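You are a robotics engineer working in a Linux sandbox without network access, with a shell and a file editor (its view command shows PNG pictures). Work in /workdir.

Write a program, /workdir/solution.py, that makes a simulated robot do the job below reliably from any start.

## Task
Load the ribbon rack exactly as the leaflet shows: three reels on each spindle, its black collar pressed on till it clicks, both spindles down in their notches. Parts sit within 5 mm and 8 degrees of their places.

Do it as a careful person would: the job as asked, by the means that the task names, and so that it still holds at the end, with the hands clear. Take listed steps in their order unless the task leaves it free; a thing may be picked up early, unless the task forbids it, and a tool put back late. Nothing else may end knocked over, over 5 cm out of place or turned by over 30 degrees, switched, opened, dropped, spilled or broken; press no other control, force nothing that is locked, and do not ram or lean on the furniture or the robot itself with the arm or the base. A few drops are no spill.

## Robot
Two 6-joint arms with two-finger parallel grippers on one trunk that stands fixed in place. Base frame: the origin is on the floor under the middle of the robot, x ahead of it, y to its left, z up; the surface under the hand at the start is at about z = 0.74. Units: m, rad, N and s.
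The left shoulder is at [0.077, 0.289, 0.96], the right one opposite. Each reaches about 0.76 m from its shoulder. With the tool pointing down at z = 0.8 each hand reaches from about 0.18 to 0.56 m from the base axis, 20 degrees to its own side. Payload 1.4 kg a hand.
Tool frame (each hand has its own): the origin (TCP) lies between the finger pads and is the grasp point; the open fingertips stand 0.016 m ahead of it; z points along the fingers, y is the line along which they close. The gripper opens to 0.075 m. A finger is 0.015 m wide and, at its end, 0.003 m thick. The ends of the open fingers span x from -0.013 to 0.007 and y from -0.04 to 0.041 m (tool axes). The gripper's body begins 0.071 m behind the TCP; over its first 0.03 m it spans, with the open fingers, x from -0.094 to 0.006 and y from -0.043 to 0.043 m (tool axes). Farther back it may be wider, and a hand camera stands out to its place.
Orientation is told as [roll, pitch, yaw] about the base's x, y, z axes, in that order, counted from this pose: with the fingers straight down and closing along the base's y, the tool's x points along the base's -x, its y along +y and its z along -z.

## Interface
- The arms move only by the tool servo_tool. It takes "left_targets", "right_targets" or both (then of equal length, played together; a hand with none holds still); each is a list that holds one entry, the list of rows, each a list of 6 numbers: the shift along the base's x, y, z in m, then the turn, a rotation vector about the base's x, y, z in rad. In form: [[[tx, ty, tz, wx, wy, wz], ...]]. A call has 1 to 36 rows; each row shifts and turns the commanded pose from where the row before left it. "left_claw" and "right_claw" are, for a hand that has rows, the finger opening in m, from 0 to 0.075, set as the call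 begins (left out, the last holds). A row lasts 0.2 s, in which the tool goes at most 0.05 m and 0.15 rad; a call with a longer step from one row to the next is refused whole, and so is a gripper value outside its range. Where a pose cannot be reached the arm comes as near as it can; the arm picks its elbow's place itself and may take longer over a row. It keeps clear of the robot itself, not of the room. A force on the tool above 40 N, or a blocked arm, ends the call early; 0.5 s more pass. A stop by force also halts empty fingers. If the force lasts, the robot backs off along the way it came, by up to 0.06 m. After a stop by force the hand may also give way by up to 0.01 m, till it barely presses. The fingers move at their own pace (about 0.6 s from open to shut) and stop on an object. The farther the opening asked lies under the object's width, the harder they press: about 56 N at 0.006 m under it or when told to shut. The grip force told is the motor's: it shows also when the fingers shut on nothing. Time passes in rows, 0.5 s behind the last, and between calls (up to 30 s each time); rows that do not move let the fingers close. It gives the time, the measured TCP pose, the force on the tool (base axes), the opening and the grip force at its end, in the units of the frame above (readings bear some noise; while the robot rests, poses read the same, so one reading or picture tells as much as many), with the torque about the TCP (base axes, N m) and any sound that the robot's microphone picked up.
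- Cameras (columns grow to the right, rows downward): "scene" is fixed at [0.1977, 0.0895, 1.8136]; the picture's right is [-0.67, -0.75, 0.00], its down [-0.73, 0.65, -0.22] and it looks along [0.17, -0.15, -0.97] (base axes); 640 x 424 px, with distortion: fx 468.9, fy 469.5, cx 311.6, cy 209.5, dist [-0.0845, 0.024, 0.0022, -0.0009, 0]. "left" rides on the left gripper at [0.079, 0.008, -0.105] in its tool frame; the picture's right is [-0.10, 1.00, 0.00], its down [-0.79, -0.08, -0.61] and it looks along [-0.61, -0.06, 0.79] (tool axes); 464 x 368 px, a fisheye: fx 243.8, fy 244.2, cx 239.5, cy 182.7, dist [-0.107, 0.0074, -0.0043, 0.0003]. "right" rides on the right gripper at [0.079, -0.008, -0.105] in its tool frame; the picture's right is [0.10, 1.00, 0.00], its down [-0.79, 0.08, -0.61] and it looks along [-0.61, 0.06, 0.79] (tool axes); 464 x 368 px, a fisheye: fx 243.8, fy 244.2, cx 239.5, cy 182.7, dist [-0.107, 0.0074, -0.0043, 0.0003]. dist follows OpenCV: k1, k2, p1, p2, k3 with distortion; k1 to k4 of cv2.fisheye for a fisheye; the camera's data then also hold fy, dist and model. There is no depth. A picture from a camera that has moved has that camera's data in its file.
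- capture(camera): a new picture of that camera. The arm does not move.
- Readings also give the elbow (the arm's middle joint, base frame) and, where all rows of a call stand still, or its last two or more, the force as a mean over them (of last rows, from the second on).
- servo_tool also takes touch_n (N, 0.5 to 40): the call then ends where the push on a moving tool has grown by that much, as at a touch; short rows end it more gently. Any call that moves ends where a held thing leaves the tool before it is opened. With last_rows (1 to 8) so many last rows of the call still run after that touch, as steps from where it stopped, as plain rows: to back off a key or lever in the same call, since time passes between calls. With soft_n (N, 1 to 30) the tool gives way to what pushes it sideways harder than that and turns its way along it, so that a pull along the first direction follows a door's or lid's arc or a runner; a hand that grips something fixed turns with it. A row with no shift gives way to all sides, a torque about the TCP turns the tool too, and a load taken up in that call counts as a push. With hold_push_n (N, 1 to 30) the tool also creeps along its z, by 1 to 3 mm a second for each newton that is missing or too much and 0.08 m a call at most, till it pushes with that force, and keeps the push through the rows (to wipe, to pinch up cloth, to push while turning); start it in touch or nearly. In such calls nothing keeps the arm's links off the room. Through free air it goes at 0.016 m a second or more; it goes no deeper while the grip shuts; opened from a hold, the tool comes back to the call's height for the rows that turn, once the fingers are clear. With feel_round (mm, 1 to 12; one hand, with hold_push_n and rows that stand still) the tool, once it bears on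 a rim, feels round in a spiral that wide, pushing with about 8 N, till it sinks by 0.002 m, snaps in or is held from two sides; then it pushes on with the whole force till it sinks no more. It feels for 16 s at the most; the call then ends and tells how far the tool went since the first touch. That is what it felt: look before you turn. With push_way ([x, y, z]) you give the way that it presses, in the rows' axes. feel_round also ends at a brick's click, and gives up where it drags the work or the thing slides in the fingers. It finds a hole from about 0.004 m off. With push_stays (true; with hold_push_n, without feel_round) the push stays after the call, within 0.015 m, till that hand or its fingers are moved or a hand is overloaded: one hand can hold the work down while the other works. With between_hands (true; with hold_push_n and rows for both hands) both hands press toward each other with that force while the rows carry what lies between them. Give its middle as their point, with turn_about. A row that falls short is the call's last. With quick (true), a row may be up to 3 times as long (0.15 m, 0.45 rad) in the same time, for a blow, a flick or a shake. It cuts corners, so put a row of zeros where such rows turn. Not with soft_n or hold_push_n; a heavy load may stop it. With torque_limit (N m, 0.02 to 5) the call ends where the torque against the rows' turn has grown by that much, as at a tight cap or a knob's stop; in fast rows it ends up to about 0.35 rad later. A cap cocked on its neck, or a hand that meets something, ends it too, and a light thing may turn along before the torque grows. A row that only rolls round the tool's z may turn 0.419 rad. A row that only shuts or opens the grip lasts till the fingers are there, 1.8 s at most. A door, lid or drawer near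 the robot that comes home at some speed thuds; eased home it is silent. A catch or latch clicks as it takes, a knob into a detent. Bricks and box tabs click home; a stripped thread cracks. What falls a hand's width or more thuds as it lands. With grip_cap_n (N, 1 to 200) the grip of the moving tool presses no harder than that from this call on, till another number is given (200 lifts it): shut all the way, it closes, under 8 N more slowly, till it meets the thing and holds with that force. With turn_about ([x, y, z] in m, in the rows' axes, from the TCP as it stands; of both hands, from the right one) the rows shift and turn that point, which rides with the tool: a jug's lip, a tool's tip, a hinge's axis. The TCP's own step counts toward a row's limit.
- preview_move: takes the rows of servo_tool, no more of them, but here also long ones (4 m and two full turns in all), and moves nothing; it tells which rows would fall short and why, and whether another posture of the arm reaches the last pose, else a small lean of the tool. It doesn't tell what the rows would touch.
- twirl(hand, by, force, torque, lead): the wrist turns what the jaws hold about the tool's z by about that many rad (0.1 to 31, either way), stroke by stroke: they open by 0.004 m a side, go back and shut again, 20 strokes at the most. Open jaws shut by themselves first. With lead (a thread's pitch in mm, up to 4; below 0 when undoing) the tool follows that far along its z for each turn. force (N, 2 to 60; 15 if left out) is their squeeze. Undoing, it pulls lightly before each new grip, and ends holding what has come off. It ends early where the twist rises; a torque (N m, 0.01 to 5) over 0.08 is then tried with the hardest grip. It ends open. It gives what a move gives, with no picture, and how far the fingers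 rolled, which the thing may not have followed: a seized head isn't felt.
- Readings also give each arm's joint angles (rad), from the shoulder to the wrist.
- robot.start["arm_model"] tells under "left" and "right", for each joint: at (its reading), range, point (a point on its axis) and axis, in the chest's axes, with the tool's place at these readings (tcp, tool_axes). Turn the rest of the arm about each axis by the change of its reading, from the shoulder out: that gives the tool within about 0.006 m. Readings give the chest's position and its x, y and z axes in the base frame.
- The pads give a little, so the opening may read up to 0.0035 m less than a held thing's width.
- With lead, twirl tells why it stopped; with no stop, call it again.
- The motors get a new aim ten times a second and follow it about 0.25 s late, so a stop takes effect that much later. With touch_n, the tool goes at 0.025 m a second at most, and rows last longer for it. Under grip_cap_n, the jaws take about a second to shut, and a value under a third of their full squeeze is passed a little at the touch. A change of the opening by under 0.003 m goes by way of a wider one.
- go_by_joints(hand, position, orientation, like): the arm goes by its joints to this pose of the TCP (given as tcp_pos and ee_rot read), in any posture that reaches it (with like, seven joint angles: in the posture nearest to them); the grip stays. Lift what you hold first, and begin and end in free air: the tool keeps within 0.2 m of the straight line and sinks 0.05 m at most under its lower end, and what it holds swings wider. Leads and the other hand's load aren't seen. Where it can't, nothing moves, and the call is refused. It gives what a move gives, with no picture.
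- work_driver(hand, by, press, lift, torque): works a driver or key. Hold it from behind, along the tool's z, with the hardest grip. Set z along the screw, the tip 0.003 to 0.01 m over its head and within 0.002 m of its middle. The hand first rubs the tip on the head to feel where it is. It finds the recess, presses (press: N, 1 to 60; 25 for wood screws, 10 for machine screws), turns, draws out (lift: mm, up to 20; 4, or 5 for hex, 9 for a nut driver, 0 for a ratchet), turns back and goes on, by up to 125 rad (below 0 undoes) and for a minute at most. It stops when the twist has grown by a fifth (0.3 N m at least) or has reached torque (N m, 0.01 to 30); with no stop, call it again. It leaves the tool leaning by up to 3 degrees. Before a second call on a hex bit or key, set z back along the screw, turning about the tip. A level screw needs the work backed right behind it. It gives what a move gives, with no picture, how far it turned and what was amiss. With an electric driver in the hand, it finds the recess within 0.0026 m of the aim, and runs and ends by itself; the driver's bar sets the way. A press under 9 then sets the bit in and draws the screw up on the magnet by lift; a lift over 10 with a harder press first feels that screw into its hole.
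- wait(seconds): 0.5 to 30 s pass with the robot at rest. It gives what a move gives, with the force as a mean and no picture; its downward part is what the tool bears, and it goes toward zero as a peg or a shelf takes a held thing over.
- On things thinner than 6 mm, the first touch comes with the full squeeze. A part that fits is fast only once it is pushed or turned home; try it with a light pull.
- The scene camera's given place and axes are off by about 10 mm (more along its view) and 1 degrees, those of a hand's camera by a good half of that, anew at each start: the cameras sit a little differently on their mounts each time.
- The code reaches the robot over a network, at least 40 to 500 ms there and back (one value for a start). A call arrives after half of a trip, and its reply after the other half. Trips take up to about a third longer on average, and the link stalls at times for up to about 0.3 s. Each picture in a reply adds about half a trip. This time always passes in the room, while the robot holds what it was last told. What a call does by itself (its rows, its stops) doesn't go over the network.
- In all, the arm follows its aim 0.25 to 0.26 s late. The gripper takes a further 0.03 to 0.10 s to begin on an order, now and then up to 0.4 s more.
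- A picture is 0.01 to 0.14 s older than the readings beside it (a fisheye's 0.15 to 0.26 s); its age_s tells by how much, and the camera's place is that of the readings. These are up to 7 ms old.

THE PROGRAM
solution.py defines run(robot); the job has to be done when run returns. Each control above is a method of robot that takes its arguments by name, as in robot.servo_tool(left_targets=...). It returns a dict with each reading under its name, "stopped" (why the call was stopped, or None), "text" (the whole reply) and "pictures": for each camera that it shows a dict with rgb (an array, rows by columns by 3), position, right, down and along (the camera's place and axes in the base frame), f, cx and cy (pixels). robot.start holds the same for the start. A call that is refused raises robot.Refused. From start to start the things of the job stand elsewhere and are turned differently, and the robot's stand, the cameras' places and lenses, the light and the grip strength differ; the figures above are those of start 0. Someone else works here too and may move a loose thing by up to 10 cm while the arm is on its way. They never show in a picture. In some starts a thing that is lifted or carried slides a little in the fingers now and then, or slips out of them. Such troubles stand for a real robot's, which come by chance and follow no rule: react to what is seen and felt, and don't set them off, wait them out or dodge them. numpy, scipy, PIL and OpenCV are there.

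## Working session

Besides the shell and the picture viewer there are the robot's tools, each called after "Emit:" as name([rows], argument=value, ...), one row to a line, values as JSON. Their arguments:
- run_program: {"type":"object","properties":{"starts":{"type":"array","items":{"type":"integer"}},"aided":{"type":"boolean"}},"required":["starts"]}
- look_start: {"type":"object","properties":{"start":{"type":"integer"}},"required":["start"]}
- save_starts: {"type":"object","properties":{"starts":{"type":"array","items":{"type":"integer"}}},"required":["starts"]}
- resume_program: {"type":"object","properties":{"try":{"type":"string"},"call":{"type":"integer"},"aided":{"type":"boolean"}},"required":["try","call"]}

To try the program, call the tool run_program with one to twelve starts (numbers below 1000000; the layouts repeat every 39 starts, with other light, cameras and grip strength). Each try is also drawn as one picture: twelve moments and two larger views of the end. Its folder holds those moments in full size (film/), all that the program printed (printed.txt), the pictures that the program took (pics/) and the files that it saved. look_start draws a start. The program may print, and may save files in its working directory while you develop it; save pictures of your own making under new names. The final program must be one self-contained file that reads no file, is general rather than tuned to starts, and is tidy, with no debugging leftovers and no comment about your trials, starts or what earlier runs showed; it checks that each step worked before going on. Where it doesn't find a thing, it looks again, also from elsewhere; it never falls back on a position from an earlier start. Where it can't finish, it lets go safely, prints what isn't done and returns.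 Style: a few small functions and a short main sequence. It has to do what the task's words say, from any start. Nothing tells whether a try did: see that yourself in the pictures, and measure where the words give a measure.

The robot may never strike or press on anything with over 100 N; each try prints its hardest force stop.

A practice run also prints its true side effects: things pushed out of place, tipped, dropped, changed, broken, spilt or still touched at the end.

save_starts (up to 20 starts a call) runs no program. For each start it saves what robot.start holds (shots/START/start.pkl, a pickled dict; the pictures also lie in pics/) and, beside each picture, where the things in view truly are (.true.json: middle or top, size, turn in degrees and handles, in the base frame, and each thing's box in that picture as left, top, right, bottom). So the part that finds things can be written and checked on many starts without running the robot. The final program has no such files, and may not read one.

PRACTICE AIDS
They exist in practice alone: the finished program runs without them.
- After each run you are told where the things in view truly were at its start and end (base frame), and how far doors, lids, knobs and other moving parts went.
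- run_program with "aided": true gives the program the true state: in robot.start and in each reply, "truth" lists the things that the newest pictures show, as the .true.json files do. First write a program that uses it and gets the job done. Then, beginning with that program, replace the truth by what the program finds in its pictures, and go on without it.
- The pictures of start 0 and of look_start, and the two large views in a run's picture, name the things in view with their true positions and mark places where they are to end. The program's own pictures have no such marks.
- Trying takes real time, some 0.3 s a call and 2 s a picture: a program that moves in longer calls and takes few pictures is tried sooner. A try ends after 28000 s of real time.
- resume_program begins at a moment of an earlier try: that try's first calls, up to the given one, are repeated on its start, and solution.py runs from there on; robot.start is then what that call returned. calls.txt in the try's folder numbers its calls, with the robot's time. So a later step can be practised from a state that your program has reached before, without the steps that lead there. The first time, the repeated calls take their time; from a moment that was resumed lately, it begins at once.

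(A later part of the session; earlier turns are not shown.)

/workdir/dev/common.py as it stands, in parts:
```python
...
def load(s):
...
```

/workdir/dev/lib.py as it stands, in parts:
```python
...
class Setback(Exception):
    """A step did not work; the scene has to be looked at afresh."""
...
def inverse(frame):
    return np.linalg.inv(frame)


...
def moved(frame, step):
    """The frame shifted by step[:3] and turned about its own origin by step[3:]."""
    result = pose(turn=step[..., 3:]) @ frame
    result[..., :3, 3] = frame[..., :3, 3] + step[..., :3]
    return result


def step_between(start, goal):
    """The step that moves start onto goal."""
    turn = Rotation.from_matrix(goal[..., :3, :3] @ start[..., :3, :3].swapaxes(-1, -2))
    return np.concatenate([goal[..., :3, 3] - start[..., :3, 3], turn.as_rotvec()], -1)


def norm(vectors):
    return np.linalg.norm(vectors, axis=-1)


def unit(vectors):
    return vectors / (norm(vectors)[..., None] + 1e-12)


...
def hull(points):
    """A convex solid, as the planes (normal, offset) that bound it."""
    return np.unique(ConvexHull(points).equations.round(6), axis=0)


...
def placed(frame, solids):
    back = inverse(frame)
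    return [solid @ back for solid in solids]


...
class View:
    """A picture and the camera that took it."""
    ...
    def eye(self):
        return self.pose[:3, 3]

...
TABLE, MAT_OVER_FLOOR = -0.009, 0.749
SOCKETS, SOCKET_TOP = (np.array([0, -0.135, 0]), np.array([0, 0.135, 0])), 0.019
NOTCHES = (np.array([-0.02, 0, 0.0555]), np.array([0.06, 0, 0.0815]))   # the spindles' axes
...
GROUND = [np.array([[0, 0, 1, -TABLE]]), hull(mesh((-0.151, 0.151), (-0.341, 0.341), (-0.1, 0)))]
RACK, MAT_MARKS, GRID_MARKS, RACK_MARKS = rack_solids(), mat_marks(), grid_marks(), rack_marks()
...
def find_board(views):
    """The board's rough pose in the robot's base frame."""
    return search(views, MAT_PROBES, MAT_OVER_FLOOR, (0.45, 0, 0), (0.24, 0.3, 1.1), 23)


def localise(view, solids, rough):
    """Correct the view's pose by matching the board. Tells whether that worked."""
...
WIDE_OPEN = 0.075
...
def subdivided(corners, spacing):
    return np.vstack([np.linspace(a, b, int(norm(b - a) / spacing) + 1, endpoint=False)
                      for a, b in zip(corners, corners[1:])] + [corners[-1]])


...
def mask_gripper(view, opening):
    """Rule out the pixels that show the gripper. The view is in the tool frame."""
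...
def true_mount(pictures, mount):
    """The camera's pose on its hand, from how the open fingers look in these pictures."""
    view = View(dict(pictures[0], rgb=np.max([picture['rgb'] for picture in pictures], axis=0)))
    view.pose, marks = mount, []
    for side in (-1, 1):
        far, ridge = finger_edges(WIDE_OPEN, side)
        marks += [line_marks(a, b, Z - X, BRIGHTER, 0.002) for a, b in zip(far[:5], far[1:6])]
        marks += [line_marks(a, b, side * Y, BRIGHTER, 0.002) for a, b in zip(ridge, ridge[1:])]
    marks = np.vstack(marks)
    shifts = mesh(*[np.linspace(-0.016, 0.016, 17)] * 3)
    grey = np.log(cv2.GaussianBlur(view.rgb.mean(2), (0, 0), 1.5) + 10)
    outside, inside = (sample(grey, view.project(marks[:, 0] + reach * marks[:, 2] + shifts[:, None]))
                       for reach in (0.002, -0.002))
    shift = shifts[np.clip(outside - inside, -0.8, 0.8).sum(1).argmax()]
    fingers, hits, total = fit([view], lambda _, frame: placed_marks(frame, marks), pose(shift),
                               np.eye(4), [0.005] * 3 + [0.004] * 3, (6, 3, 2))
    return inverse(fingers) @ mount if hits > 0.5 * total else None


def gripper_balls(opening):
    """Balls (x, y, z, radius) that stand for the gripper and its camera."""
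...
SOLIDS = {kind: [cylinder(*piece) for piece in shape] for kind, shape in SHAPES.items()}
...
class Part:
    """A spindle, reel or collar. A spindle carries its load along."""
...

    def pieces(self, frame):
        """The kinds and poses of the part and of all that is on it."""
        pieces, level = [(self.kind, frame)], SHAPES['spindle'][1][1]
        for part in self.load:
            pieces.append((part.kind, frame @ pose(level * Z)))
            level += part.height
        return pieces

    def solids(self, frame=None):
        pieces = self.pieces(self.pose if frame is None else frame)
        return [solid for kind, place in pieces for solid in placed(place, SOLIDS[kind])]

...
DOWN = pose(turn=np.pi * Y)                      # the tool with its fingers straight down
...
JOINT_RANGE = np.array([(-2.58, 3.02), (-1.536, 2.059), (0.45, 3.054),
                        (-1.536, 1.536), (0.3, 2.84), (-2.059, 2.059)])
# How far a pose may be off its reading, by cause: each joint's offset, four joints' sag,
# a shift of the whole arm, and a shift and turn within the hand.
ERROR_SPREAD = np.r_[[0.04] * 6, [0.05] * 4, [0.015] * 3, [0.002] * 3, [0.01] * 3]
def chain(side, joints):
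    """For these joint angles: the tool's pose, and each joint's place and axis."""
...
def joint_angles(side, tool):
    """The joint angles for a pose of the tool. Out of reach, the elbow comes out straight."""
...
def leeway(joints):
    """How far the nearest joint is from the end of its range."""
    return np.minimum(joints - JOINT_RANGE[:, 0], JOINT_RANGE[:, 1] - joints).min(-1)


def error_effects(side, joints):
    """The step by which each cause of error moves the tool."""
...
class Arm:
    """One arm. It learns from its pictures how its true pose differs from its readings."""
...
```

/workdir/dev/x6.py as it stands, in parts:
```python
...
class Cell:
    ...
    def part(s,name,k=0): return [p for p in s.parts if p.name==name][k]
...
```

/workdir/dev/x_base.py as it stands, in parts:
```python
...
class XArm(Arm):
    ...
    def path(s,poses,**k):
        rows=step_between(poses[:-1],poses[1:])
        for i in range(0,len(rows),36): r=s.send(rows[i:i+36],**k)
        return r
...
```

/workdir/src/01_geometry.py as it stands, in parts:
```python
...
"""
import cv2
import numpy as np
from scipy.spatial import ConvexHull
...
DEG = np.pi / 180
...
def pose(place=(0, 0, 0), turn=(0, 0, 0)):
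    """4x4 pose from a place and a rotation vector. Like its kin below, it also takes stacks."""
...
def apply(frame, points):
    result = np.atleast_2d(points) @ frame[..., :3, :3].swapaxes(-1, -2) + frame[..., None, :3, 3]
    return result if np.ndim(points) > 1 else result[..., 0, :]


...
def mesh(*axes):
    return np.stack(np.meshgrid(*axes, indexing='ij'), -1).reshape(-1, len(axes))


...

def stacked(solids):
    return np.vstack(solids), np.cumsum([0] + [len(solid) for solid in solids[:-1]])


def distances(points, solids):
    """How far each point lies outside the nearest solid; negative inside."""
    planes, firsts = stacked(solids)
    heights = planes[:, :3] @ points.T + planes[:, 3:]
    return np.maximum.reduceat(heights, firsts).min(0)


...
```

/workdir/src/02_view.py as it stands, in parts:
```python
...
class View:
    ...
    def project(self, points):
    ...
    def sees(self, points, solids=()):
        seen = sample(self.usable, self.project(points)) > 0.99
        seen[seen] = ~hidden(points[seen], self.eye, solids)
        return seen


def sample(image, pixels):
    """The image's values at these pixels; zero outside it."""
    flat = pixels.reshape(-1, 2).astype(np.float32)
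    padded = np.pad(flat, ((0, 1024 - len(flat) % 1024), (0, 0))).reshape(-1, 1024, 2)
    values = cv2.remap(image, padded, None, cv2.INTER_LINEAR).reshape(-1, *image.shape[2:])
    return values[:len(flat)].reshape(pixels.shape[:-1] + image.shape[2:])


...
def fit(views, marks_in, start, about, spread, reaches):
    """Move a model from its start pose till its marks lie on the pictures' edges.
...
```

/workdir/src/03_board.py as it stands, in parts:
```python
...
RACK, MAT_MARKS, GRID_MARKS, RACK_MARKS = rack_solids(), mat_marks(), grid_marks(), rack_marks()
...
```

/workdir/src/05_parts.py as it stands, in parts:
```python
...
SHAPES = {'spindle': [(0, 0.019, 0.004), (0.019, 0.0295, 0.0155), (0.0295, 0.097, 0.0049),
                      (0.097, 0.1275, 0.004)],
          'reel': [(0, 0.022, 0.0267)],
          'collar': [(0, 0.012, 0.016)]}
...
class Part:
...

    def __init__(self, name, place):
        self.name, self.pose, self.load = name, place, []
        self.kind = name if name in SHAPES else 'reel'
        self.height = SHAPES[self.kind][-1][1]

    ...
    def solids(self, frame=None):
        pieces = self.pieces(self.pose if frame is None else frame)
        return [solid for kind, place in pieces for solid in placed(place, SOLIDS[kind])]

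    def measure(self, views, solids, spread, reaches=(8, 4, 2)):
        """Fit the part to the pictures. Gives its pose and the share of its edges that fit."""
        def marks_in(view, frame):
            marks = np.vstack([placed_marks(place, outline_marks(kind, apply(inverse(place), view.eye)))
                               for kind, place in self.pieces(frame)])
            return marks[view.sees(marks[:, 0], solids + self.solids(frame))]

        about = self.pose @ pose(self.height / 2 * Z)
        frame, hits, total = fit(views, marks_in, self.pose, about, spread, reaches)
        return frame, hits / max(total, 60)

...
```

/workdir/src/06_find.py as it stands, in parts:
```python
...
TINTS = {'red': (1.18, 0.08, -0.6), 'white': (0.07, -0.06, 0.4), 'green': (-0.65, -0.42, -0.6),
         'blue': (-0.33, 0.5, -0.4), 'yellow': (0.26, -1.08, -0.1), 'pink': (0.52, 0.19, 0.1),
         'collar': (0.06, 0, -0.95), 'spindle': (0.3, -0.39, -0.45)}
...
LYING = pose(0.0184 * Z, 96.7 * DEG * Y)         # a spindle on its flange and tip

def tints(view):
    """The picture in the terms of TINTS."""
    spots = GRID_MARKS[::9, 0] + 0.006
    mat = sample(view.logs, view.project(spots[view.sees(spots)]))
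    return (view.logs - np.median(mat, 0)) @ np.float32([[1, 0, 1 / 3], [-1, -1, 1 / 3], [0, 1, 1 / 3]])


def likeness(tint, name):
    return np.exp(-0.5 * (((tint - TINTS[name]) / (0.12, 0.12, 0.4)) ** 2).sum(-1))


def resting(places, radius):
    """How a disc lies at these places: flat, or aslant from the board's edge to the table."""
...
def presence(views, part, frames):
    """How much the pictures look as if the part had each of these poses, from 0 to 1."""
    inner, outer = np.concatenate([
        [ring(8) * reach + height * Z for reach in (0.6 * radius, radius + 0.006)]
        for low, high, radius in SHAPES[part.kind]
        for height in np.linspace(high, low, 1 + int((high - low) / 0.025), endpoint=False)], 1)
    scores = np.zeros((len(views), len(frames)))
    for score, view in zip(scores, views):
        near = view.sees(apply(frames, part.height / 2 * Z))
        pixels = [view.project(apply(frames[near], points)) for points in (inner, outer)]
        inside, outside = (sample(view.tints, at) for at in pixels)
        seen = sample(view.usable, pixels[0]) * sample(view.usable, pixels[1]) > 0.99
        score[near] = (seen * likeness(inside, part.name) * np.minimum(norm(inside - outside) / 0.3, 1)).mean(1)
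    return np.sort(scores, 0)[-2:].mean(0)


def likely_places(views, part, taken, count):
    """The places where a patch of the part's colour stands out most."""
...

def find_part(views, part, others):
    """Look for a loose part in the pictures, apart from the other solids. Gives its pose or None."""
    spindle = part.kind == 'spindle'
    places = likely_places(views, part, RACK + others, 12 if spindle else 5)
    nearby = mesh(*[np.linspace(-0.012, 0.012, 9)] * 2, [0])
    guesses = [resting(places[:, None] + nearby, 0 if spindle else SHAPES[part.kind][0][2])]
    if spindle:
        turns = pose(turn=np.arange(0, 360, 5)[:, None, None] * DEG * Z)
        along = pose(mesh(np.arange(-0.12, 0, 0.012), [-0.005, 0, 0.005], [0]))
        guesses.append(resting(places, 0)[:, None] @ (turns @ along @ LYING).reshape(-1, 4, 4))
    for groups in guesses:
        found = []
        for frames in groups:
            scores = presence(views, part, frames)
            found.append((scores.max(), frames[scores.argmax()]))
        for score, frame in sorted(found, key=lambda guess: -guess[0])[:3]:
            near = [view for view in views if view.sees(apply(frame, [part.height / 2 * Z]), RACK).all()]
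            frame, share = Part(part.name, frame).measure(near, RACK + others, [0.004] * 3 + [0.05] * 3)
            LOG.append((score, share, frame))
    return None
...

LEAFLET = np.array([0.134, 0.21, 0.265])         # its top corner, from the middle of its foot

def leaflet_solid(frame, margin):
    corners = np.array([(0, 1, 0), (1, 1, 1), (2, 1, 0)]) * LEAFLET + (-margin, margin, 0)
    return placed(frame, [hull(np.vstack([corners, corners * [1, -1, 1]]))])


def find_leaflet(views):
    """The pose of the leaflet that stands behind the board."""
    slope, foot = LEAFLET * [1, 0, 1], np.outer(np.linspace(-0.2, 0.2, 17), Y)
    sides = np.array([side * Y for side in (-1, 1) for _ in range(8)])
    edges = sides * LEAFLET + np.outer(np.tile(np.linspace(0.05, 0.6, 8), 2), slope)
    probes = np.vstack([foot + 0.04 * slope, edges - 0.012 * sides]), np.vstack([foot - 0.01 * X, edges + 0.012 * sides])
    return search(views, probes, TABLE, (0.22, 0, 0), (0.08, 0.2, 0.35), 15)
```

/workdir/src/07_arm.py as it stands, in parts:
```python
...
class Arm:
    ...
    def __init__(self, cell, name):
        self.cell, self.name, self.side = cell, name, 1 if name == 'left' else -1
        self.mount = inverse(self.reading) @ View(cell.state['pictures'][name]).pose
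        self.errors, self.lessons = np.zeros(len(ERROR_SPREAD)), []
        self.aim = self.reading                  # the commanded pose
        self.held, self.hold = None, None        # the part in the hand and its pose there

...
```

View /workdir/view/m.png

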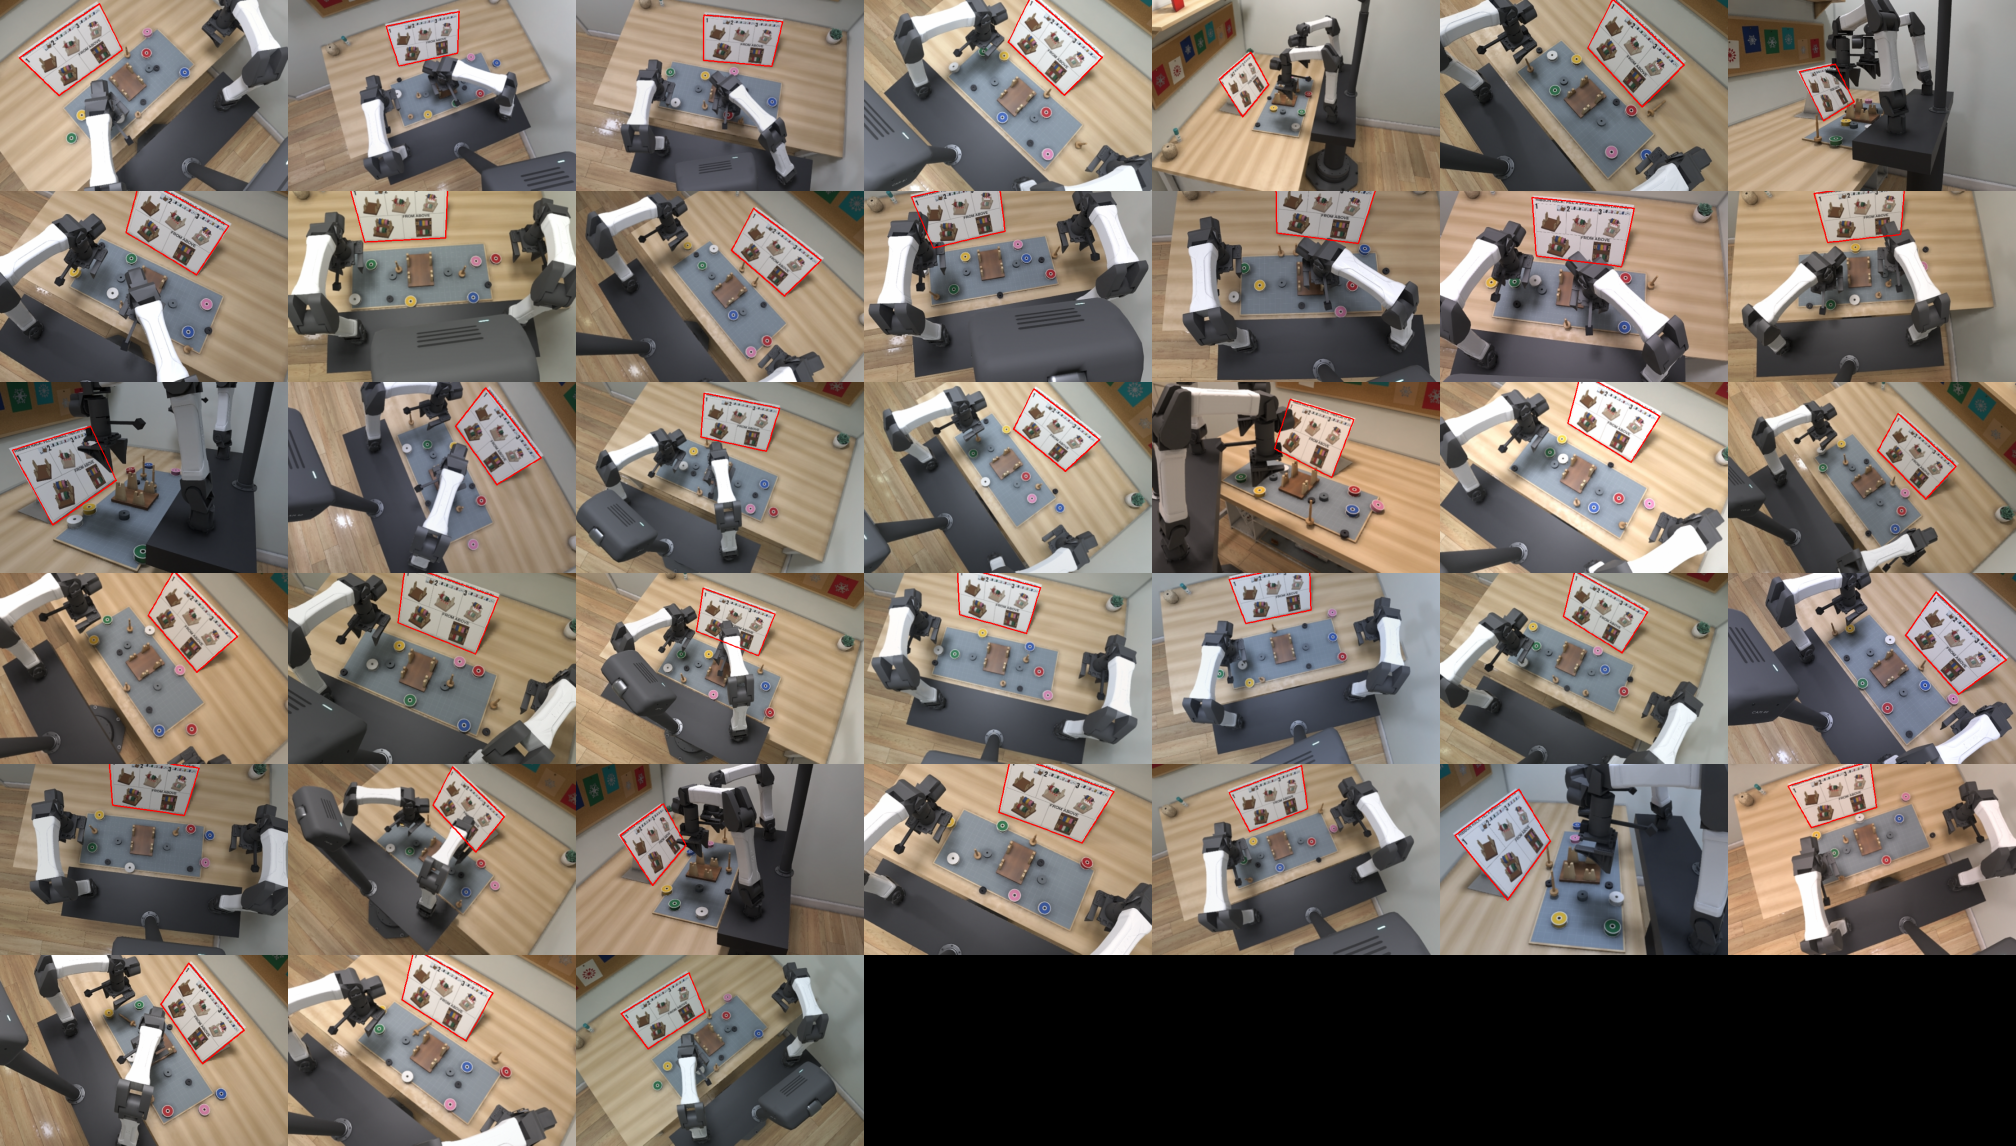

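```bash
cd /workdir && mkdir -p bak && cp -r src bak/src_1 && python3 - <<'E'
p='/workdir/src/06_find.py'; s=open(p).read()
a=s.index("def tints(view):"); b=s.index("def likeness(")
s=s[:a]+'''@functools.lru_cache(16)
def tints(view):
    """The picture in the terms of TINTS."""
    spots = GRID_MARKS[::9, 0] + 0.006
    mat = sample(view.logs, view.project(spots[view.sees(spots)]))
    return (view.logs - np.median(mat, 0)) @ np.float32([[1, 0, 1 / 3], [-1, -1, 1 / 3], [0, 1, 1 / 3]])


'''+s[b:]
s=s.replace("view.tints","tints(view)")
a=s.index("def find_part("); b=s.index("LEAFLET = ")
s=s[:a]+'''def best_match(views, part, groups, solids):
    """Of these groups of guesses, the pose that the pictures bear out best, or None."""
    guesses = []
    for frames in groups:
        scores = presence(views, part, frames)
        guesses.append((scores.max(), frames[scores.argmax()]))
    best, found = 0, None
    for score, frame in sorted(guesses, key=lambda guess: -guess[0])[:3]:
        near = [view for view in views if view.sees(apply(frame, [part.height / 2 * Z]), solids).all()]
        frame, share = part.measure(near, solids, frame, 0.004, 0.05)
        if score > 0.15 and share > (0.3 if part.kind == 'reel' else 0.48) and score * share > best:
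            best, found = score * share, frame
    return found


def find_part(views, part, solids):
    """Look for a loose part in the pictures, apart from the solids. Gives its pose or None."""
    spindle = part.kind == 'spindle'
    places = likely_places(views, part, solids, 12 if spindle else 5)
    nearby = mesh(*[np.linspace(-0.012, 0.012, 9)] * 2, [0])
    upright = resting(places[:, None] + nearby, 0 if spindle else SHAPES[part.kind][0][2])
    found = best_match(views, part, upright, solids)
    if found is None and spindle:
        turns = pose(turn=np.arange(0, 360, 5)[:, None, None] * DEG * Z)
        lying = turns @ pose(mesh(np.arange(-0.12, 0, 0.012), [-0.005, 0, 0.005], [0])) @ LYING
        found = best_match(views, part, resting(places, 0)[:, None] @ lying.reshape(-1, 4, 4), solids)
    return found


'''+s[b:]
open(p,'w').write(s)

p='/workdir/src/01_geometry.py'; s=open(p).read()
s=s.replace("import cv2\n","import functools\n\nimport cv2\n")
s=s.replace('''def distances(points, solids):
    """How far each point lies outside the nearest solid; negative inside."""
    planes, firsts = stacked(solids)
    heights = planes[:, :3] @ points.T + planes[:, 3:]
    return np.maximum.reduceat(heights, firsts).min(0)
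''','''def distances(points, solids, cap=0.1):
    """How far each point lies outside the nearest solid, up to the cap; negative inside."""
    flat = points.reshape(-1, 3).T.astype(np.float32)
    result = np.full(flat.shape[1], cap, np.float32)
    for solid in solids if result.size else ():
        solid = solid.astype(np.float32)
        near = np.flatnonzero(solid[-1, :3] @ flat + solid[-1, 3] < result)
        near = near[solid[0, :3] @ flat[:, near] + solid[0, 3] < result[near]]
        result[near] = np.minimum(result[near], (solid[:, :3] @ flat[:, near] + solid[:, 3:]).max(0))
    return result.reshape(points.shape[:-1])
''')
s=s.replace('''def stacked(solids):
    return np.vstack(solids), np.cumsum([0] + [len(solid) for solid in solids[:-1]])


''','')
s=s.replace("    planes, firsts = stacked(solids)\n    height =","    planes, firsts = np.vstack(solids), np.cumsum([0] + [len(solid) for solid in solids[:-1]])\n    height =")
open(p,'w').write(s)

p='/workdir/src/05_parts.py'; s=open(p).read()
s=s.replace('''    def __init__(self, name, place):
        self.name, self.pose, self.load = name, place, []''','''    def __init__(self, name):
        self.name, self.pose, self.load, self.done = name, None, [], False''')
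s=s.replace('''    def measure(self, views, solids, spread, reaches=(8, 4, 2)):
        """Fit the part to the pictures. Gives its pose and the share of its edges that fit."""''','''    def measure(self, views, solids, guess, shift, tilt, reaches=(8, 4, 2)):
        """Fit the part to the pictures, from a guess that may be off by such a shift and tilt.

        Gives its pose and the share of its edges that fit.
        """''')
s=s.replace('''        about = self.pose @ pose(self.height / 2 * Z)
        frame, hits, total = fit(views, marks_in, self.pose, about, spread, reaches)''','''        spread = np.r_[np.broadcast_to(shift, 3), tilt, tilt, 0.01]
        frame, hits, total = fit(views, marks_in, guess, guess @ pose(self.height / 2 * Z), spread, reaches)''')
open(p,'w').write(s)
E
cat src/07_arm.py | sed -n 60,75p
```

```text
    none = np.zeros_like(own)
    rigid = np.block([[none + np.eye(3), none], [own, none], [none, own]])
    return np.concatenate([turns, turns[..., 1:5, :] * np.stack(loads, -1)[..., None], rigid], -2)


class Arm:
    """One arm. It learns from its pictures how its true pose differs from its readings."""

    def __init__(self, cell, name):
        self.cell, self.name, self.side = cell, name, 1 if name == 'left' else -1
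        self.mount = inverse(self.reading) @ View(cell.state['pictures'][name]).pose
        self.errors, self.lessons = np.zeros(len(ERROR_SPREAD)), []
        self.aim = self.reading                  # the commanded pose
        self.held, self.hold = None, None        # the part in the hand and its pose there

    def sensor(self, name):
```

```bash
cd /workdir && python3 - <<'E'
p='/workdir/src/05_parts.py'; s=open(p).read()
s=s.replace("""        spread = np.r_[np.broadcast_to(shift, 3), tilt, tilt, 0.01]
        frame, hits, total = fit(views, marks_in, guess, guess @ pose(self.height / 2 * Z), spread, reaches)""",
"""        spread = np.r_[np.broadcast_to(shift, 3), [tilt] * 3]
        frame, hits, total = fit(views, marks_in, guess, pose(self.middle(guess)), spread, reaches)""")
s=s.replace('''    def pieces(self, frame):''','''    def middle(self, frame):
        return apply(frame, self.height / 2 * Z)

    def pieces(self, frame):''')
s=s.replace('''        self.name, self.pose, self.load, self.done = name, None, [], False
''','''        self.name, self.pose, self.load = name, None, []
        self.guesses = []                        # poses to try first when it has to be sought
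''')
s=s.replace('''    def solids(self, frame=None):
        pieces = self.pieces(self.pose if frame is None else frame)
        return [solid for kind, place in pieces for solid in placed(place, SOLIDS[kind])]''','''    def solids(self, frame):
        return [solid for kind, place in self.pieces(frame) for solid in placed(place, SOLIDS[kind])]''')
open(p,'w').write(s)
p='/workdir/src/06_find.py'; s=open(p).read()
s=s.replace("view.sees(apply(frames, part.height / 2 * Z))","view.sees(part.middle(frames))").replace("view.sees(apply(frame, [part.height / 2 * Z]), solids).all()","view.sees(part.middle(frame)[None], solids).all()")
open(p,'w').write(s)

p='/workdir/src/07_arm.py'; s=open(p).read()
a=s.index("class Arm:")
s=s[:a].replace("# How far a pose may be off its reading","JOINT_STIFFNESS = np.array([80, 80, 80, 11, 11, 11])            # N m a radian\n# How far a pose may be off its reading")+'''class Arm:
    """One arm. It learns from its pictures how its true pose differs from its readings."""

    def __init__(self, cell, name):
        self.cell, self.name, self.side = cell, name, 1 if name == 'left' else -1
        self.mount = inverse(self.reading) @ View(cell.state['pictures'][name]).pose
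        self.errors, self.lessons, self.portraits = np.zeros(len(ERROR_SPREAD)), [], []
        self.aim, self.opening = self.reading, WIDE_OPEN         # as commanded
        self.held, self.hold = None, np.eye(4)   # the part in the hand and its pose there
        self.shoulder = apply(inverse(cell.board), (0.06, 0.3 * self.side, MAT_OVER_FLOOR))
        self.rest = joint_angles(self.side, pose((0.265, 0.46 * self.side, 1.0)) @ DOWN)

    def sensor(self, name):
        return np.array(self.cell.state[f'{self.name}_{name}'])

    @property
    def reading(self):
        turn = Rotation.from_euler('xyz', self.sensor('ee_rot')).as_rotvec()
        return pose(self.sensor('tcp_pos'), turn) @ DOWN

    @property
    def joints(self):
        return joint_angles(self.side, self.reading)

    @property
    def tool(self):
        return self.true_pose(self.joints)

    def true_pose(self, joints):
        error = self.errors @ error_effects(self.side, joints)
        return inverse(self.cell.board) @ moved(chain(self.side, joints)[0], error)

    def solve(self, goals):
        """The joint readings at which the tool truly has these poses."""
        goals = self.cell.board @ goals
        joints = joint_angles(self.side, goals)
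        for _ in range(3):
            joints = joint_angles(self.side, moved(goals, -self.errors @ error_effects(self.side, joints)))
        return joints

    def learn(self, camera):
        """Take in where the camera truly is. The newest lesson counts most."""
        self.lessons.append((self.reading, self.cell.board @ camera))
        readings, cameras = np.array(self.lessons).swapaxes(0, 1)
        weights = np.repeat([1000., 250], 3) * np.r_[np.ones(len(readings) - 1), 10][:, None]
        errors = step_between(readings, cameras @ inverse(self.mount)) * weights
        effects = error_effects(self.side, joint_angles(self.side, readings)) * weights[:, None]
        effects = np.hstack(effects)
        self.errors = np.linalg.solve(effects @ effects.T + np.diag(ERROR_SPREAD ** -2), effects @ errors.ravel())

    def look(self, picture=None, rough=False):
        """Take a picture and learn from it where the hand is."""
        picture = picture or self.cell.robot.capture(camera=self.name)['pictures'][self.name]
        if len(self.portraits) < 4 and self.sensor('opening') > WIDE_OPEN - 0.001:
            self.portraits.append(picture)
            self.mount = true_mount(self.portraits, self.mount)
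        view = View(picture)
        view.pose = self.mount
        mask_gripper(view, self.sensor('opening'))
        view.pose = self.tool @ self.mount
        if self.held:
            self.held.pose = self.tool @ self.hold
        if localise(view, self.cell.solids(fixed=False), rough):
            self.learn(view.pose)
        view.pose = self.tool @ self.mount
        return view

    def gaps(self, joints, solids, opening, loaded=False):
        """How far the arm, and with `loaded` its part, stays from the solids in each posture."""
        balls = gripper_balls(opening)
        if loaded:
            balls = np.vstack([balls, self.held.balls(self.hold)])
        forearm = np.linspace(*chain(self.side, joints)[1].swapaxes(0, 1)[2:4], 5, axis=1)
        points = [apply(self.true_pose(joints), balls[:, :3]), apply(inverse(self.cell.board), forearm)]
        return (distances(np.concatenate(points, 1), solids) - np.r_[balls[:, 3], [0.045] * 5]).min(1)

    def command(self, aims, **options):
        """Lead the commanded pose through these poses, one a row."""
        for first in range(0, len(aims), 36):
            batch = np.array([self.aim, *aims[first:first + 36]])
            options[f'{self.name}_targets'] = [step_between(batch[:-1], batch[1:]).tolist()]
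            self.cell.state = self.cell.robot.servo_tool(**options)
            self.cell.clicks += 'click' in self.cell.state['text']
            self.aim = self.reading if self.cell.state['stopped'] else batch[-1]
            if self.cell.state['stopped']:
                raise Setback(f"the {self.name} arm was stopped: {self.cell.state['stopped']}")

    def claw(self, opening):
        """The option that sets the fingers, if they are not yet set so."""
        change, self.opening = opening != self.opening, opening
        return {f'{self.name}_claw': opening} if change else {}

    def grip(self, opening, force=200):
        self.command([self.aim], grip_cap_n=force, **self.claw(opening))

    def advance(self, step, pace, pause=0):
        count = 2 + int(max(norm(step[:3]) / pace, norm(step[3:]) / 0.08) - 0.5)
        self.command(moved(self.aim, np.outer(np.minimum(np.arange(1, count + pause + 1) / count, 1), step)))

    def glide(self, tool, pause=0):
        """Go straight to a pose near by."""
        joints = self.solve(tool)
        if leeway(joints) < 0:
            raise Setback(f'the {self.name} arm does not reach')
        self.advance(step_between(self.aim, chain(self.side, joints)[0]), 0.02, pause)

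    def nudge(self, shift):
        """Shift the command, and so the tool, whatever it trails by."""
        self.advance(np.r_[self.cell.board[:3, :3] @ shift, 0, 0, 0], 0.012)

    def bear_down(self, force):
        """Push down this much harder, bending the soft joints so that the tool keeps its place."""
        bend = -force * error_effects(self.side, self.joints)[:6, 2] / JOINT_STIFFNESS
        self.advance(step_between(self.aim, chain(self.side, joint_angles(self.side, self.aim) + bend)[0]), 0.004)

    def clearest_way(self, goal):
        """Of several ways to these joint angles, the one high over the table and clear of things."""
        ends, solids = np.array([self.joints, goal]), self.cell.solids(without=[self.held]) + GROUND
        tools, opening = self.true_pose(ends), self.opening or self.sensor('opening')
        inward = unit((self.shoulder - tools[:, :3, 3]) * [1, 1, 0])
        options = []
        for height, back in [(0, 0), *mesh([0.17, 0.22, 0.27], [0, 0.06, 0.12])]:
            raised = pose(np.maximum(height - tools[:, 2:3, 3], 0) * Z + back * inward) @ tools
            corners = np.clip(self.solve(raised), *(JOINT_RANGE + [0.05, -0.05]).T)
            way = subdivided(np.array([ends[0], *corners, ends[1]]), 0.05)
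            gaps, places = self.gaps(way, solids, opening, bool(self.held)), self.true_pose(way)[:, :3, 3]
            low = np.maximum(0.16 + (self.held.height / 2 if self.held else 0) - places[1:, 2], 0)
            risk = (np.maximum(1 - gaps / 0.03, 0) ** 3).sum() + 60 * low @ norm(np.diff(places[:, :2], axis=0))
            if gaps.min() > min(0.002, *gaps[[0, -1]] - 0.002):
                options.append((risk + 0.012 * len(way), way, gaps))
        if not options:
            raise Setback(f'the {self.name} arm has no clear way')
        return min(options, key=lambda option: option[0])[1:]

    def travel(self, goal, opening=None):
        """Go to these joint angles, slowly where it is tight, and come to rest there."""
        claw = self.claw(opening or self.opening)
        way, gaps = self.clearest_way(goal)
        poses = chain(self.side, way)[0]
        steps, pace = step_between(poses[:-1], poses[1:]), np.clip(0.7 * gaps[1:], 0.015, 0.04)
        clock = np.cumsum(np.r_[0, np.maximum(norm(steps[:, :3]), norm(steps[:, 3:]) / 3) / pace])
        ticks = np.r_[np.linspace(0, clock[-1] - 0.2, 2 + int(clock[-1]))[1:], clock[-1], clock[-1]]
        self.command(chain(self.side, np.array([np.interp(ticks, clock, q) for q in way.T]).T)[0], **claw)
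        if abs(self.joints - goal).max() > 0.06:
            self.aim = self.reading
            raise Setback(f'the {self.name} arm fell short')
'''
open(p,'w').write(s)

p='/workdir/src/04_gripper.py'; s=open(p).read()
s=s.replace("if hits > 0.5 * total else None","if hits > 0.5 * total else mount")
open(p,'w').write(s)
E
cat > src/08_cell.py <<'E'

# ---------------------------------------------------------------- the table as a whole

RECIPE = ('red', 'white', 'green', 'collar'), ('blue', 'yellow', 'pink', 'collar')   # front, back
OUTLOOKS = np.array([(x, side * y, 0) for side in (1, -1)
                     for x, y in ((-0.09, 0.29), (0.13, 0.29), (0.13, 0.09), (-0.09, 0.09))])
YAWS = pose(turn=np.arange(0, 360, 15)[:, None] * DEG * Z)


class Cell:
    """The robot and what it knows of the table."""

    def __init__(self, robot):
        self.robot, self.state, self.clicks = robot, robot.start, 0
        pictures = robot.start['pictures']
        self.board = find_board([View(picture) for picture in pictures.values()])
        pedestal = hull(mesh((-0.2, min(0.172, self.board[0, 3] - 0.2)), (-0.46, 0.46), (0.8, 0.865)))
        self.furniture = RACK + placed(inverse(self.board), [pedestal])
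        self.loose = [Part(name) for names in RECIPE for name in ('spindle', *names)]
        self.spindles = []                       # those in a socket or in the rack
        self.arms, self.busy = [Arm(self, 'left'), Arm(self, 'right')], None
        views = [arm.look(pictures[arm.name], rough=True) for arm in self.arms]
        overview = View(pictures['scene'])
        overview.pose = inverse(self.board) @ overview.pose
        if localise(overview, [], rough=True):
            views.append(overview)
        self.furniture += leaflet_solid(find_leaflet(views), 0.006)

    def solids(self, without=(), fixed=True):
        parts = [part for part in self.loose + self.spindles if part.pose is not None and part not in without]
        return self.furniture * fixed + [solid for part in parts for solid in part.solids(part.pose)]

    def use(self, arm):
        """Make room for this arm: the other one goes to rest."""
        for other in self.arms:
            if other is not arm and abs(other.joints - other.rest).max() > 0.15:
                self.busy = other
                other.travel(other.rest)
        self.busy = arm

    def inspect(self, place):
        """Views of this place from above: one, or none if no hand gets there."""
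        leans = mesh(np.array([-15, 0, 15, 30, 45]) * DEG)
        sights = pose(turn=-leans * Y) @ DOWN @ pose(-0.2 / np.cos(leans) * Z)
        tools = (pose(place) @ YAWS[:, None] @ sights).reshape(-1, 4, 4)
        for arm in sorted(self.arms, key=lambda arm: norm(arm.shoulder - place)):
            joints = arm.solve(tools)
            clear = (leeway(joints) > 0.15) & (arm.gaps(joints, self.solids(), WIDE_OPEN) > 0.03)
            if clear.any():
                self.use(arm)
                costs = abs(joints[:, 5]) + 0.5 * abs(joints[:, 4] - np.pi / 2) + 3 * tools[:, 2, 2]
                arm.travel(joints[clear][costs[clear].argmin()], WIDE_OPEN)
                return [arm.look(rough=True)]
        return []

    def survey(self):
        """Look the whole table over and note where the loose parts are."""
        views = [view for place in OUTLOOKS for view in self.inspect(place)]
        for part in sorted(self.loose, key=lambda part: part.kind != 'reel'):
            part.pose = find_part(views, part, self.solids(without=[part]))

    def recognise(self, views, part):
        """The part's pose in these views: where it is expected, or else anywhere."""
        solids = self.solids(without=[part])
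        found = best_match(views, part, np.array(part.guesses)[:, None], solids) if part.guesses else None
        return find_part(views, part, solids) if found is None else found

    def seek(self, part):
        """Look for a part that has gone astray, from one place after another."""
        last = [part.middle(guess) * [1, 1, 0] for guess in part.guesses[:1]]
        around = sorted(OUTLOOKS, key=lambda place: norm(place - (last or OUTLOOKS)[0]))
        views = []
        for place in last + around + [place * [1.6, 1.4, 0] for place in around]:
            views += self.inspect(place)
            part.pose = self.recognise(views[-3:], part) if views else None
            if part.pose is not None:
                return
        raise Setback(f'the {part.name} part is nowhere to be seen')

    def confirm(self, view, part):
        """Measure the part anew in a close view, and note what else has moved in it."""
        expected, solids = part.pose, self.solids(without=[part])
        part.pose, share = part.measure([view], solids, expected, (0.005, 0.005, 0.0015), 0.03)
        if share < 0.4 or (not part.load and presence([view], part, part.pose[None])[0] < 0.12):
            part.guesses.insert(0, expected)
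            part.pose = self.recognise([view], part)
            raise Setback(f'the {part.name} part is not where it was')
        for other in self.loose:
            if other is not part and other.pose is not None and self.has_moved(view, other):
                raise Setback(f'the {other.name} part has moved')

    def has_moved(self, view, part):
        solids = self.solids(without=[part])
        if view.sees(part.balls(part.pose)[:, :3], solids).mean() > 0.8 \
                and presence([view], part, part.pose[None])[0] < 0.08:
            found = find_part([view], part, solids)
            if found is not None and 0.008 < norm(part.middle(found) - part.middle(part.pose)) < 0.13:
                part.pose = found
                return True
        return False
E
rm src/08_plan.py; cat > src/09_plan.py <<'E'

# ---------------------------------------------------------------- planning moves

# How a kind of part is gripped: the point between the pads that meets its axis, the heights
# on that axis (best first), the hand's leans from it, the opening before and on it, the force.
Style = namedtuple('Style', 'pad heights leans opening width force')
STYLES = {'reel': Style((-0.001, 0, 0.015), (0.005, 0.009), range(-20, 51, 10), WIDE_OPEN, 0.052, 35),
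          'collar': Style((-0.001, 0, 0.015), (0.0045, 0.007), range(-30, 51, 10), 0.05, 0.0305, 200),
          'spindle': Style((-0.002, 0, 0.008), (0.07, 0.055), range(-70, 71, 10), 0.04, 0.009, 35),
          'loaded': Style((-0.006, 0, 0.002), (0.064, 0.074), range(-60, 61, 10), 0.068, 0.051, 45)}
# Where a part is to go: its pose at rest, and heights over that: where the hand lets go,
# and where the part may catch on its way down. Last, how far the hand may lean.
Berth = namedtuple('Berth', 'rest drop rims lean', defaults=(-0.003, (), 90))
Move = namedtuple('Move', 'cost arm part grip berth')
PIN_FLOOR, SHOULDER, TIP = 0.001, 0.0985, 0.1285                 # heights of a spindle in a socket
RISE = 0.035                                     # a part is lifted straight by this much


def style_of(part):
    return STYLES['loaded' if part.load else part.kind]


def socket_berth(socket):
    return Berth(pose(socket + PIN_FLOOR * Z), rims=(SOCKET_TOP - PIN_FLOOR,))


def spindle_berth(socket, count):
    """The place on the spindle of the part that comes after so many others."""
    if count == 3:
        return Berth(pose(socket + SHOULDER * Z), 0.001, (TIP - SHOULDER,), 30)
    seat = PIN_FLOOR + SHAPES['spindle'][1][1] + count * SHAPES['reel'][0][1]
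    return Berth(pose(socket + seat * Z), max(0.052 - seat, 0.002), (TIP - seat, SHOULDER - seat), 30)


def notch_berth(notch):
    return Berth(pose(notch + 0.0642 * Y, np.pi / 2 * X), rims=(0.027, 0.016))


def hover_height(berth):
    return max(berth.rims, default=0.01) + 0.025


def standoff(tools, distance):
    """Poses up and back from these, from which an open hand comes in."""
    return pose(distance * unit(Z - tools[..., :3, 2])) @ tools


def stance_costs(arm, part, tools, rise):
    """How awkward each of these poses of the tool is, to take or leave the part at."""
    shape, tools = tools.shape[:-2], tools.reshape(-1, 4, 4)
    costs, opening = np.full(len(tools), np.inf), style_of(part).opening
    good = np.flatnonzero((tools[:, 2, 2] < -0.3) & (leeway(joint_angles(arm.side, arm.cell.board @ tools)) > 0))
    if len(good):
        tools = tools[good]
        joints = arm.solve(np.array([tools, standoff(tools, 0.025), standoff(tools, 0.055), pose(rise * Z) @ tools]))
        slack = leeway(joints).min(0)
        gap = arm.gaps(joints.reshape(-1, 6), arm.cell.solids(without=[part]), opening).reshape(4, -1).min(0)
        clear = (slack > 0.08) & (gap > 0.003) & (arm.gaps(joints[0], GROUND, opening) > 0.001)
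        costs[good] = np.where(clear, 0, np.inf) + 4 * np.maximum(1 - gap / 0.02, 0) ** 2 \
            + 2 * np.maximum(1 - slack / 0.35, 0) ** 2 + 0.15 * abs(joints[0, :, 5]) + 0.5 * (1 + tools[:, 2, 2])
    return costs.reshape(shape)


def grip_choices(part, lean):
    """Poses of the tool in the part's frame, in rows that differ in yaw only; and each row's cost."""
    style = style_of(part)
    choices = mesh(style.heights, [degrees * DEG for degrees in style.leans if abs(degrees) <= lean])
    grips = pose(choices[:, :1] * Z, -choices[:, 1:] * Y) @ DOWN @ pose(-np.array(style.pad))
    balls = gripper_balls(style.opening)
    clear = (distances(apply(grips, balls[:, :3]), part.solids(np.eye(4))) - balls[:, 3]).min(1) > 0.002
    costs = 0.5 * (choices[:, 0] != style.heights[0]) + 2 * (choices[:, 1] - 10 * DEG) ** 2 * (not part.load)
    return YAWS @ grips[clear, None], costs[clear]


def plan(cell, part, berth, start=None):
    """The best way for one hand to take the part, from where it is or from a start, to the berth."""
    start, best = part.pose if start is None else start, Move(np.inf, None, part, None, berth)
    grips, costs = grip_choices(part, berth.lean)
    release = pose(max(berth.drop, 0) * Z) @ berth.rest
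    for arm in cell.arms:
        taking = stance_costs(arm, part, start @ grips, RISE)
        rows = np.isfinite(taking).any(1)
        if rows.any():
            leaving = stance_costs(arm, part, release @ grips[rows], hover_height(berth) - max(berth.drop, 0))
            totals = taking[rows].min(1) + leaving.min(1) + costs[rows]
            row = totals.argmin()
            if totals[row] < best.cost:
                first, last = grips[rows][row, [taking[rows][row].argmin(), leaving[row].argmin()]]
                best = Move(totals[row], arm, part, first, berth._replace(rest=berth.rest @ last @ inverse(first)))
    return best


def free_spots(cell, part):
    """Berths on the mat with room all round, those first that both hands reach best."""
    places = mesh(np.linspace(-0.115, 0.115, 16), np.linspace(-0.3, 0.3, 41), [0])
    room = np.min([distances(places + height * Z, cell.solids(without=[part])) for height in (0.008, 0.07)], 0)
    room = np.minimum(room, np.min([norm(places - socket) for socket in SOCKETS], 0) - 0.045)
    costs = np.max([norm(places - arm.shoulder) for arm in cell.arms], 0) + 4 * np.maximum(0.06 - room, 0)
    costs[room < 0.04] = np.inf
    for _ in range(6):
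        if np.isfinite(costs).any():
            place = places[costs.argmin()]
            costs[norm(places - place) < 0.07] = np.inf
            yield Berth(pose(place))


@contextmanager
def supposing(part, frame):
    """Think of the part as being elsewhere for a while."""
    true, part.pose = part.pose, frame
    yield
    part.pose = true


def next_move(cell, part, berth):
    """The move to the berth, or a better one before it: of the part, or of what is in its way."""
    best = plan(cell, part, berth)
    if best.cost < 3:
        return best
    least, ends = best.cost, np.array([part.pose, berth.rest])[:, :3, 3]
    others = [other for other in cell.loose if other is not part and other.pose is not None
              and norm(ends - other.pose[:3, 3]).min() < 0.08 + 1.5 * other.height]
    for other in [part] * (not part.load) + others:
        with supposing(other, None):
            if other is not part and plan(cell, part, berth).cost + 1.5 >= least:
                continue
        for spot in free_spots(cell, other):
            first = plan(cell, other, spot)
            if first.cost + 1.5 < least:
                with supposing(other, spot.rest):
                    total = first.cost + 1.5 + plan(cell, part, berth).cost
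                if total < least:
                    best, least = first, total
            if least < 4.5:
                return best
    if not np.isfinite(least):
        raise Setback(f'no hand gets the {part.name} part to its place')
    return best
E
sed -i 's/^import functools$/from collections import namedtuple\nfrom contextlib import contextmanager\nfrom functools import lru_cache/' src/01_geometry.py; sed -i 's/@functools.lru_cache/@lru_cache/' src/06_find.py
cat > dev/t_plan.py <<'E'
import sys,pickle,os,time; sys.path.insert(0,'/workdir/dev')
import lib
from lib import *
from common import load
np.set_printoptions(precision=0,suppress=True,linewidth=200)
def truth_cell(s,robot=None):
    r=pickle.load(open('/workdir/shots/%d/views.pkl'%s,'rb')); d,T=load(s)
    c=Cell.__new__(Cell); c.robot=robot; c.state=d; c.clicks=0; c.board=r['tb']
    ped=hull(mesh((-0.2, min(0.172, c.board[0, 3] - 0.2)), (-0.46, 0.46), (0.8, 0.865)))
    c.furniture=RACK+placed(inverse(c.board),[ped])+leaflet_solid(find_leaflet(list(r['views'].values())),.006)
    c.loose=[]; c.spindles=[]; c.busy=None
    for name,ctr,tilt,yaw in r['parts']:
        if name in('rack','board','leaflet'): continue
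        p=Part(name)
        if name=='spindle' and tilt>45:
            V=list(r['views'].values()); turns=pose(turn=np.arange(0,360,3)[:,None]*DEG*Z)@LYING@pose(-p.height/2*Z); turns[:,:3,3]=ctr-turns[:,:3,2]*p.height/2
            p.pose=turns[presence(V,p,turns).argmax()]
        else: p.pose=resting(ctr,0 if name=='spindle' else SHAPES[p.kind][0][2])
        c.loose.append(p)
    c.arms=[Arm(c,'left'),Arm(c,'right')]
    return c
def full(socket):
    p=Part('spindle'); p.load=[Part(n) for n in RECIPE[0]]; p.pose=socket_berth(socket).rest; return p
def desc(m):
    return '%s:%s%.1f/%.0f'%(m.part.name[:3],m.arm.name[0],m.cost,np.arctan2(-m.grip[2,0],-m.grip[2,2])/DEG) if m.arm else 'inf'
if __name__=='__main__':
  for s in eval(sys.argv[1]):
    if not os.path.exists('/workdir/shots/%d/views.pkl'%s): continue
    c=truth_cell(s); t=time.time(); out=[]
    lay=[[plan(c,full(S),notch_berth(n)) for n in NOTCHES] for S in SOCKETS]
    print(s,c.board[:2,3]*1e3,'lay R',[desc(m) for m in lay[0]],'L',[desc(m) for m in lay[1]])
    for k,names in enumerate(RECIPE):
        S=SOCKETS[int(np.argmin([lay[0][k].cost,lay[1][k].cost+1]))]
        def go(p,b):
            for i in range(4):
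                try: m=next_move(c,p,b)
                except Setback: out.append('**FAIL '+p.name); p.pose=b.rest; return
                final=m.part is p and norm((m.berth.rest-b.rest)[:3,3])<1e-3
                out.append(desc(m) if final else '('+desc(m)+')'); m.part.pose=m.berth.rest
                if final: return
        def choose(n): return min([p for p in c.loose if p.name==n],key=lambda p:norm(p.pose[:3,3]-S))
        sp=choose('spindle'); go(sp,socket_berth(S)); c.loose.remove(sp); c.spindles.append(sp)
        for i,n in enumerate(names):
            p=choose(n); go(p,spindle_berth(S,i)); c.loose.remove(p); sp.load.append(p)
        go(sp,notch_berth(NOTCHES[k])); out.append('|')
    print('    ',' '.join(out),'%.0fs'%(time.time()-t),flush=True)
E
python3 dev/build.py; timeout 550 python3 dev/t_plan.py "range(0,4)"
```

```text
0 [440. -65.] lay R ['spi:r1.0/-40', 'spi:r0.7/-50'] L ['spi:r1.2/-40', 'spi:r0.8/-40']
     spi:r0.1/20 red:r1.1/10 whi:r1.0/10 (gre:l0.2/0) gre:r0.9/10 col:r5.9/-30 spi:r1.0/-40 | spi:r0.0/10 blu:r0.9/-20 (yel:l0.1/10) yel:r1.0/10 pin:r1.3/30 col:r2.2/0 spi:r0.7/-50 | 26s
1 [340. -65.] lay R ['spi:r1.0/-40', 'spi:r0.6/-50'] L ['spi:r4.2/40', 'spi:r1.9/40']
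     spi:r0.1/20 red:r0.9/-20 whi:l1.8/30 gre:r1.3/10 col:r6.0/-30 spi:r1.0/-40 | spi:r0.1/20 blu:r0.9/-20 yel:r1.7/0 pin:r0.8/10 col:l3.0/30 spi:r0.7/-50 | 24s
2 [440.  85.] lay R ['spi:r1.0/-40', 'spi:r0.7/-40'] L ['spi:l1.5/60', 'spi:l2.5/60']
     spi:r0.0/10 red:r1.1/-20 whi:l1.5/20 gre:l0.9/20 **FAIL collar spi:r1.0/-40 | spi:r0.1/20 blu:r1.1/-20 yel:l1.8/30 (pin:l5.6/50) pin:r0.8/10 col:l2.4/20 spi:r0.7/-40 | 28s
3 [340. -15.] lay R ['spi:r0.9/-40', 'spi:r0.6/-40'] L ['spi:r1.0/-40', 'spi:r0.7/-40']
     spi:r0.0/10 red:r1.2/-20 whi:l1.3/30 gre:l1.3/20 col:r1.9/0 spi:r0.9/-40 | spi:r0.0/10 blu:l3.4/30 yel:l1.6/30 pin:r0.9/0 col:r2.0/10 spi:r0.6/-40 | 19s
```

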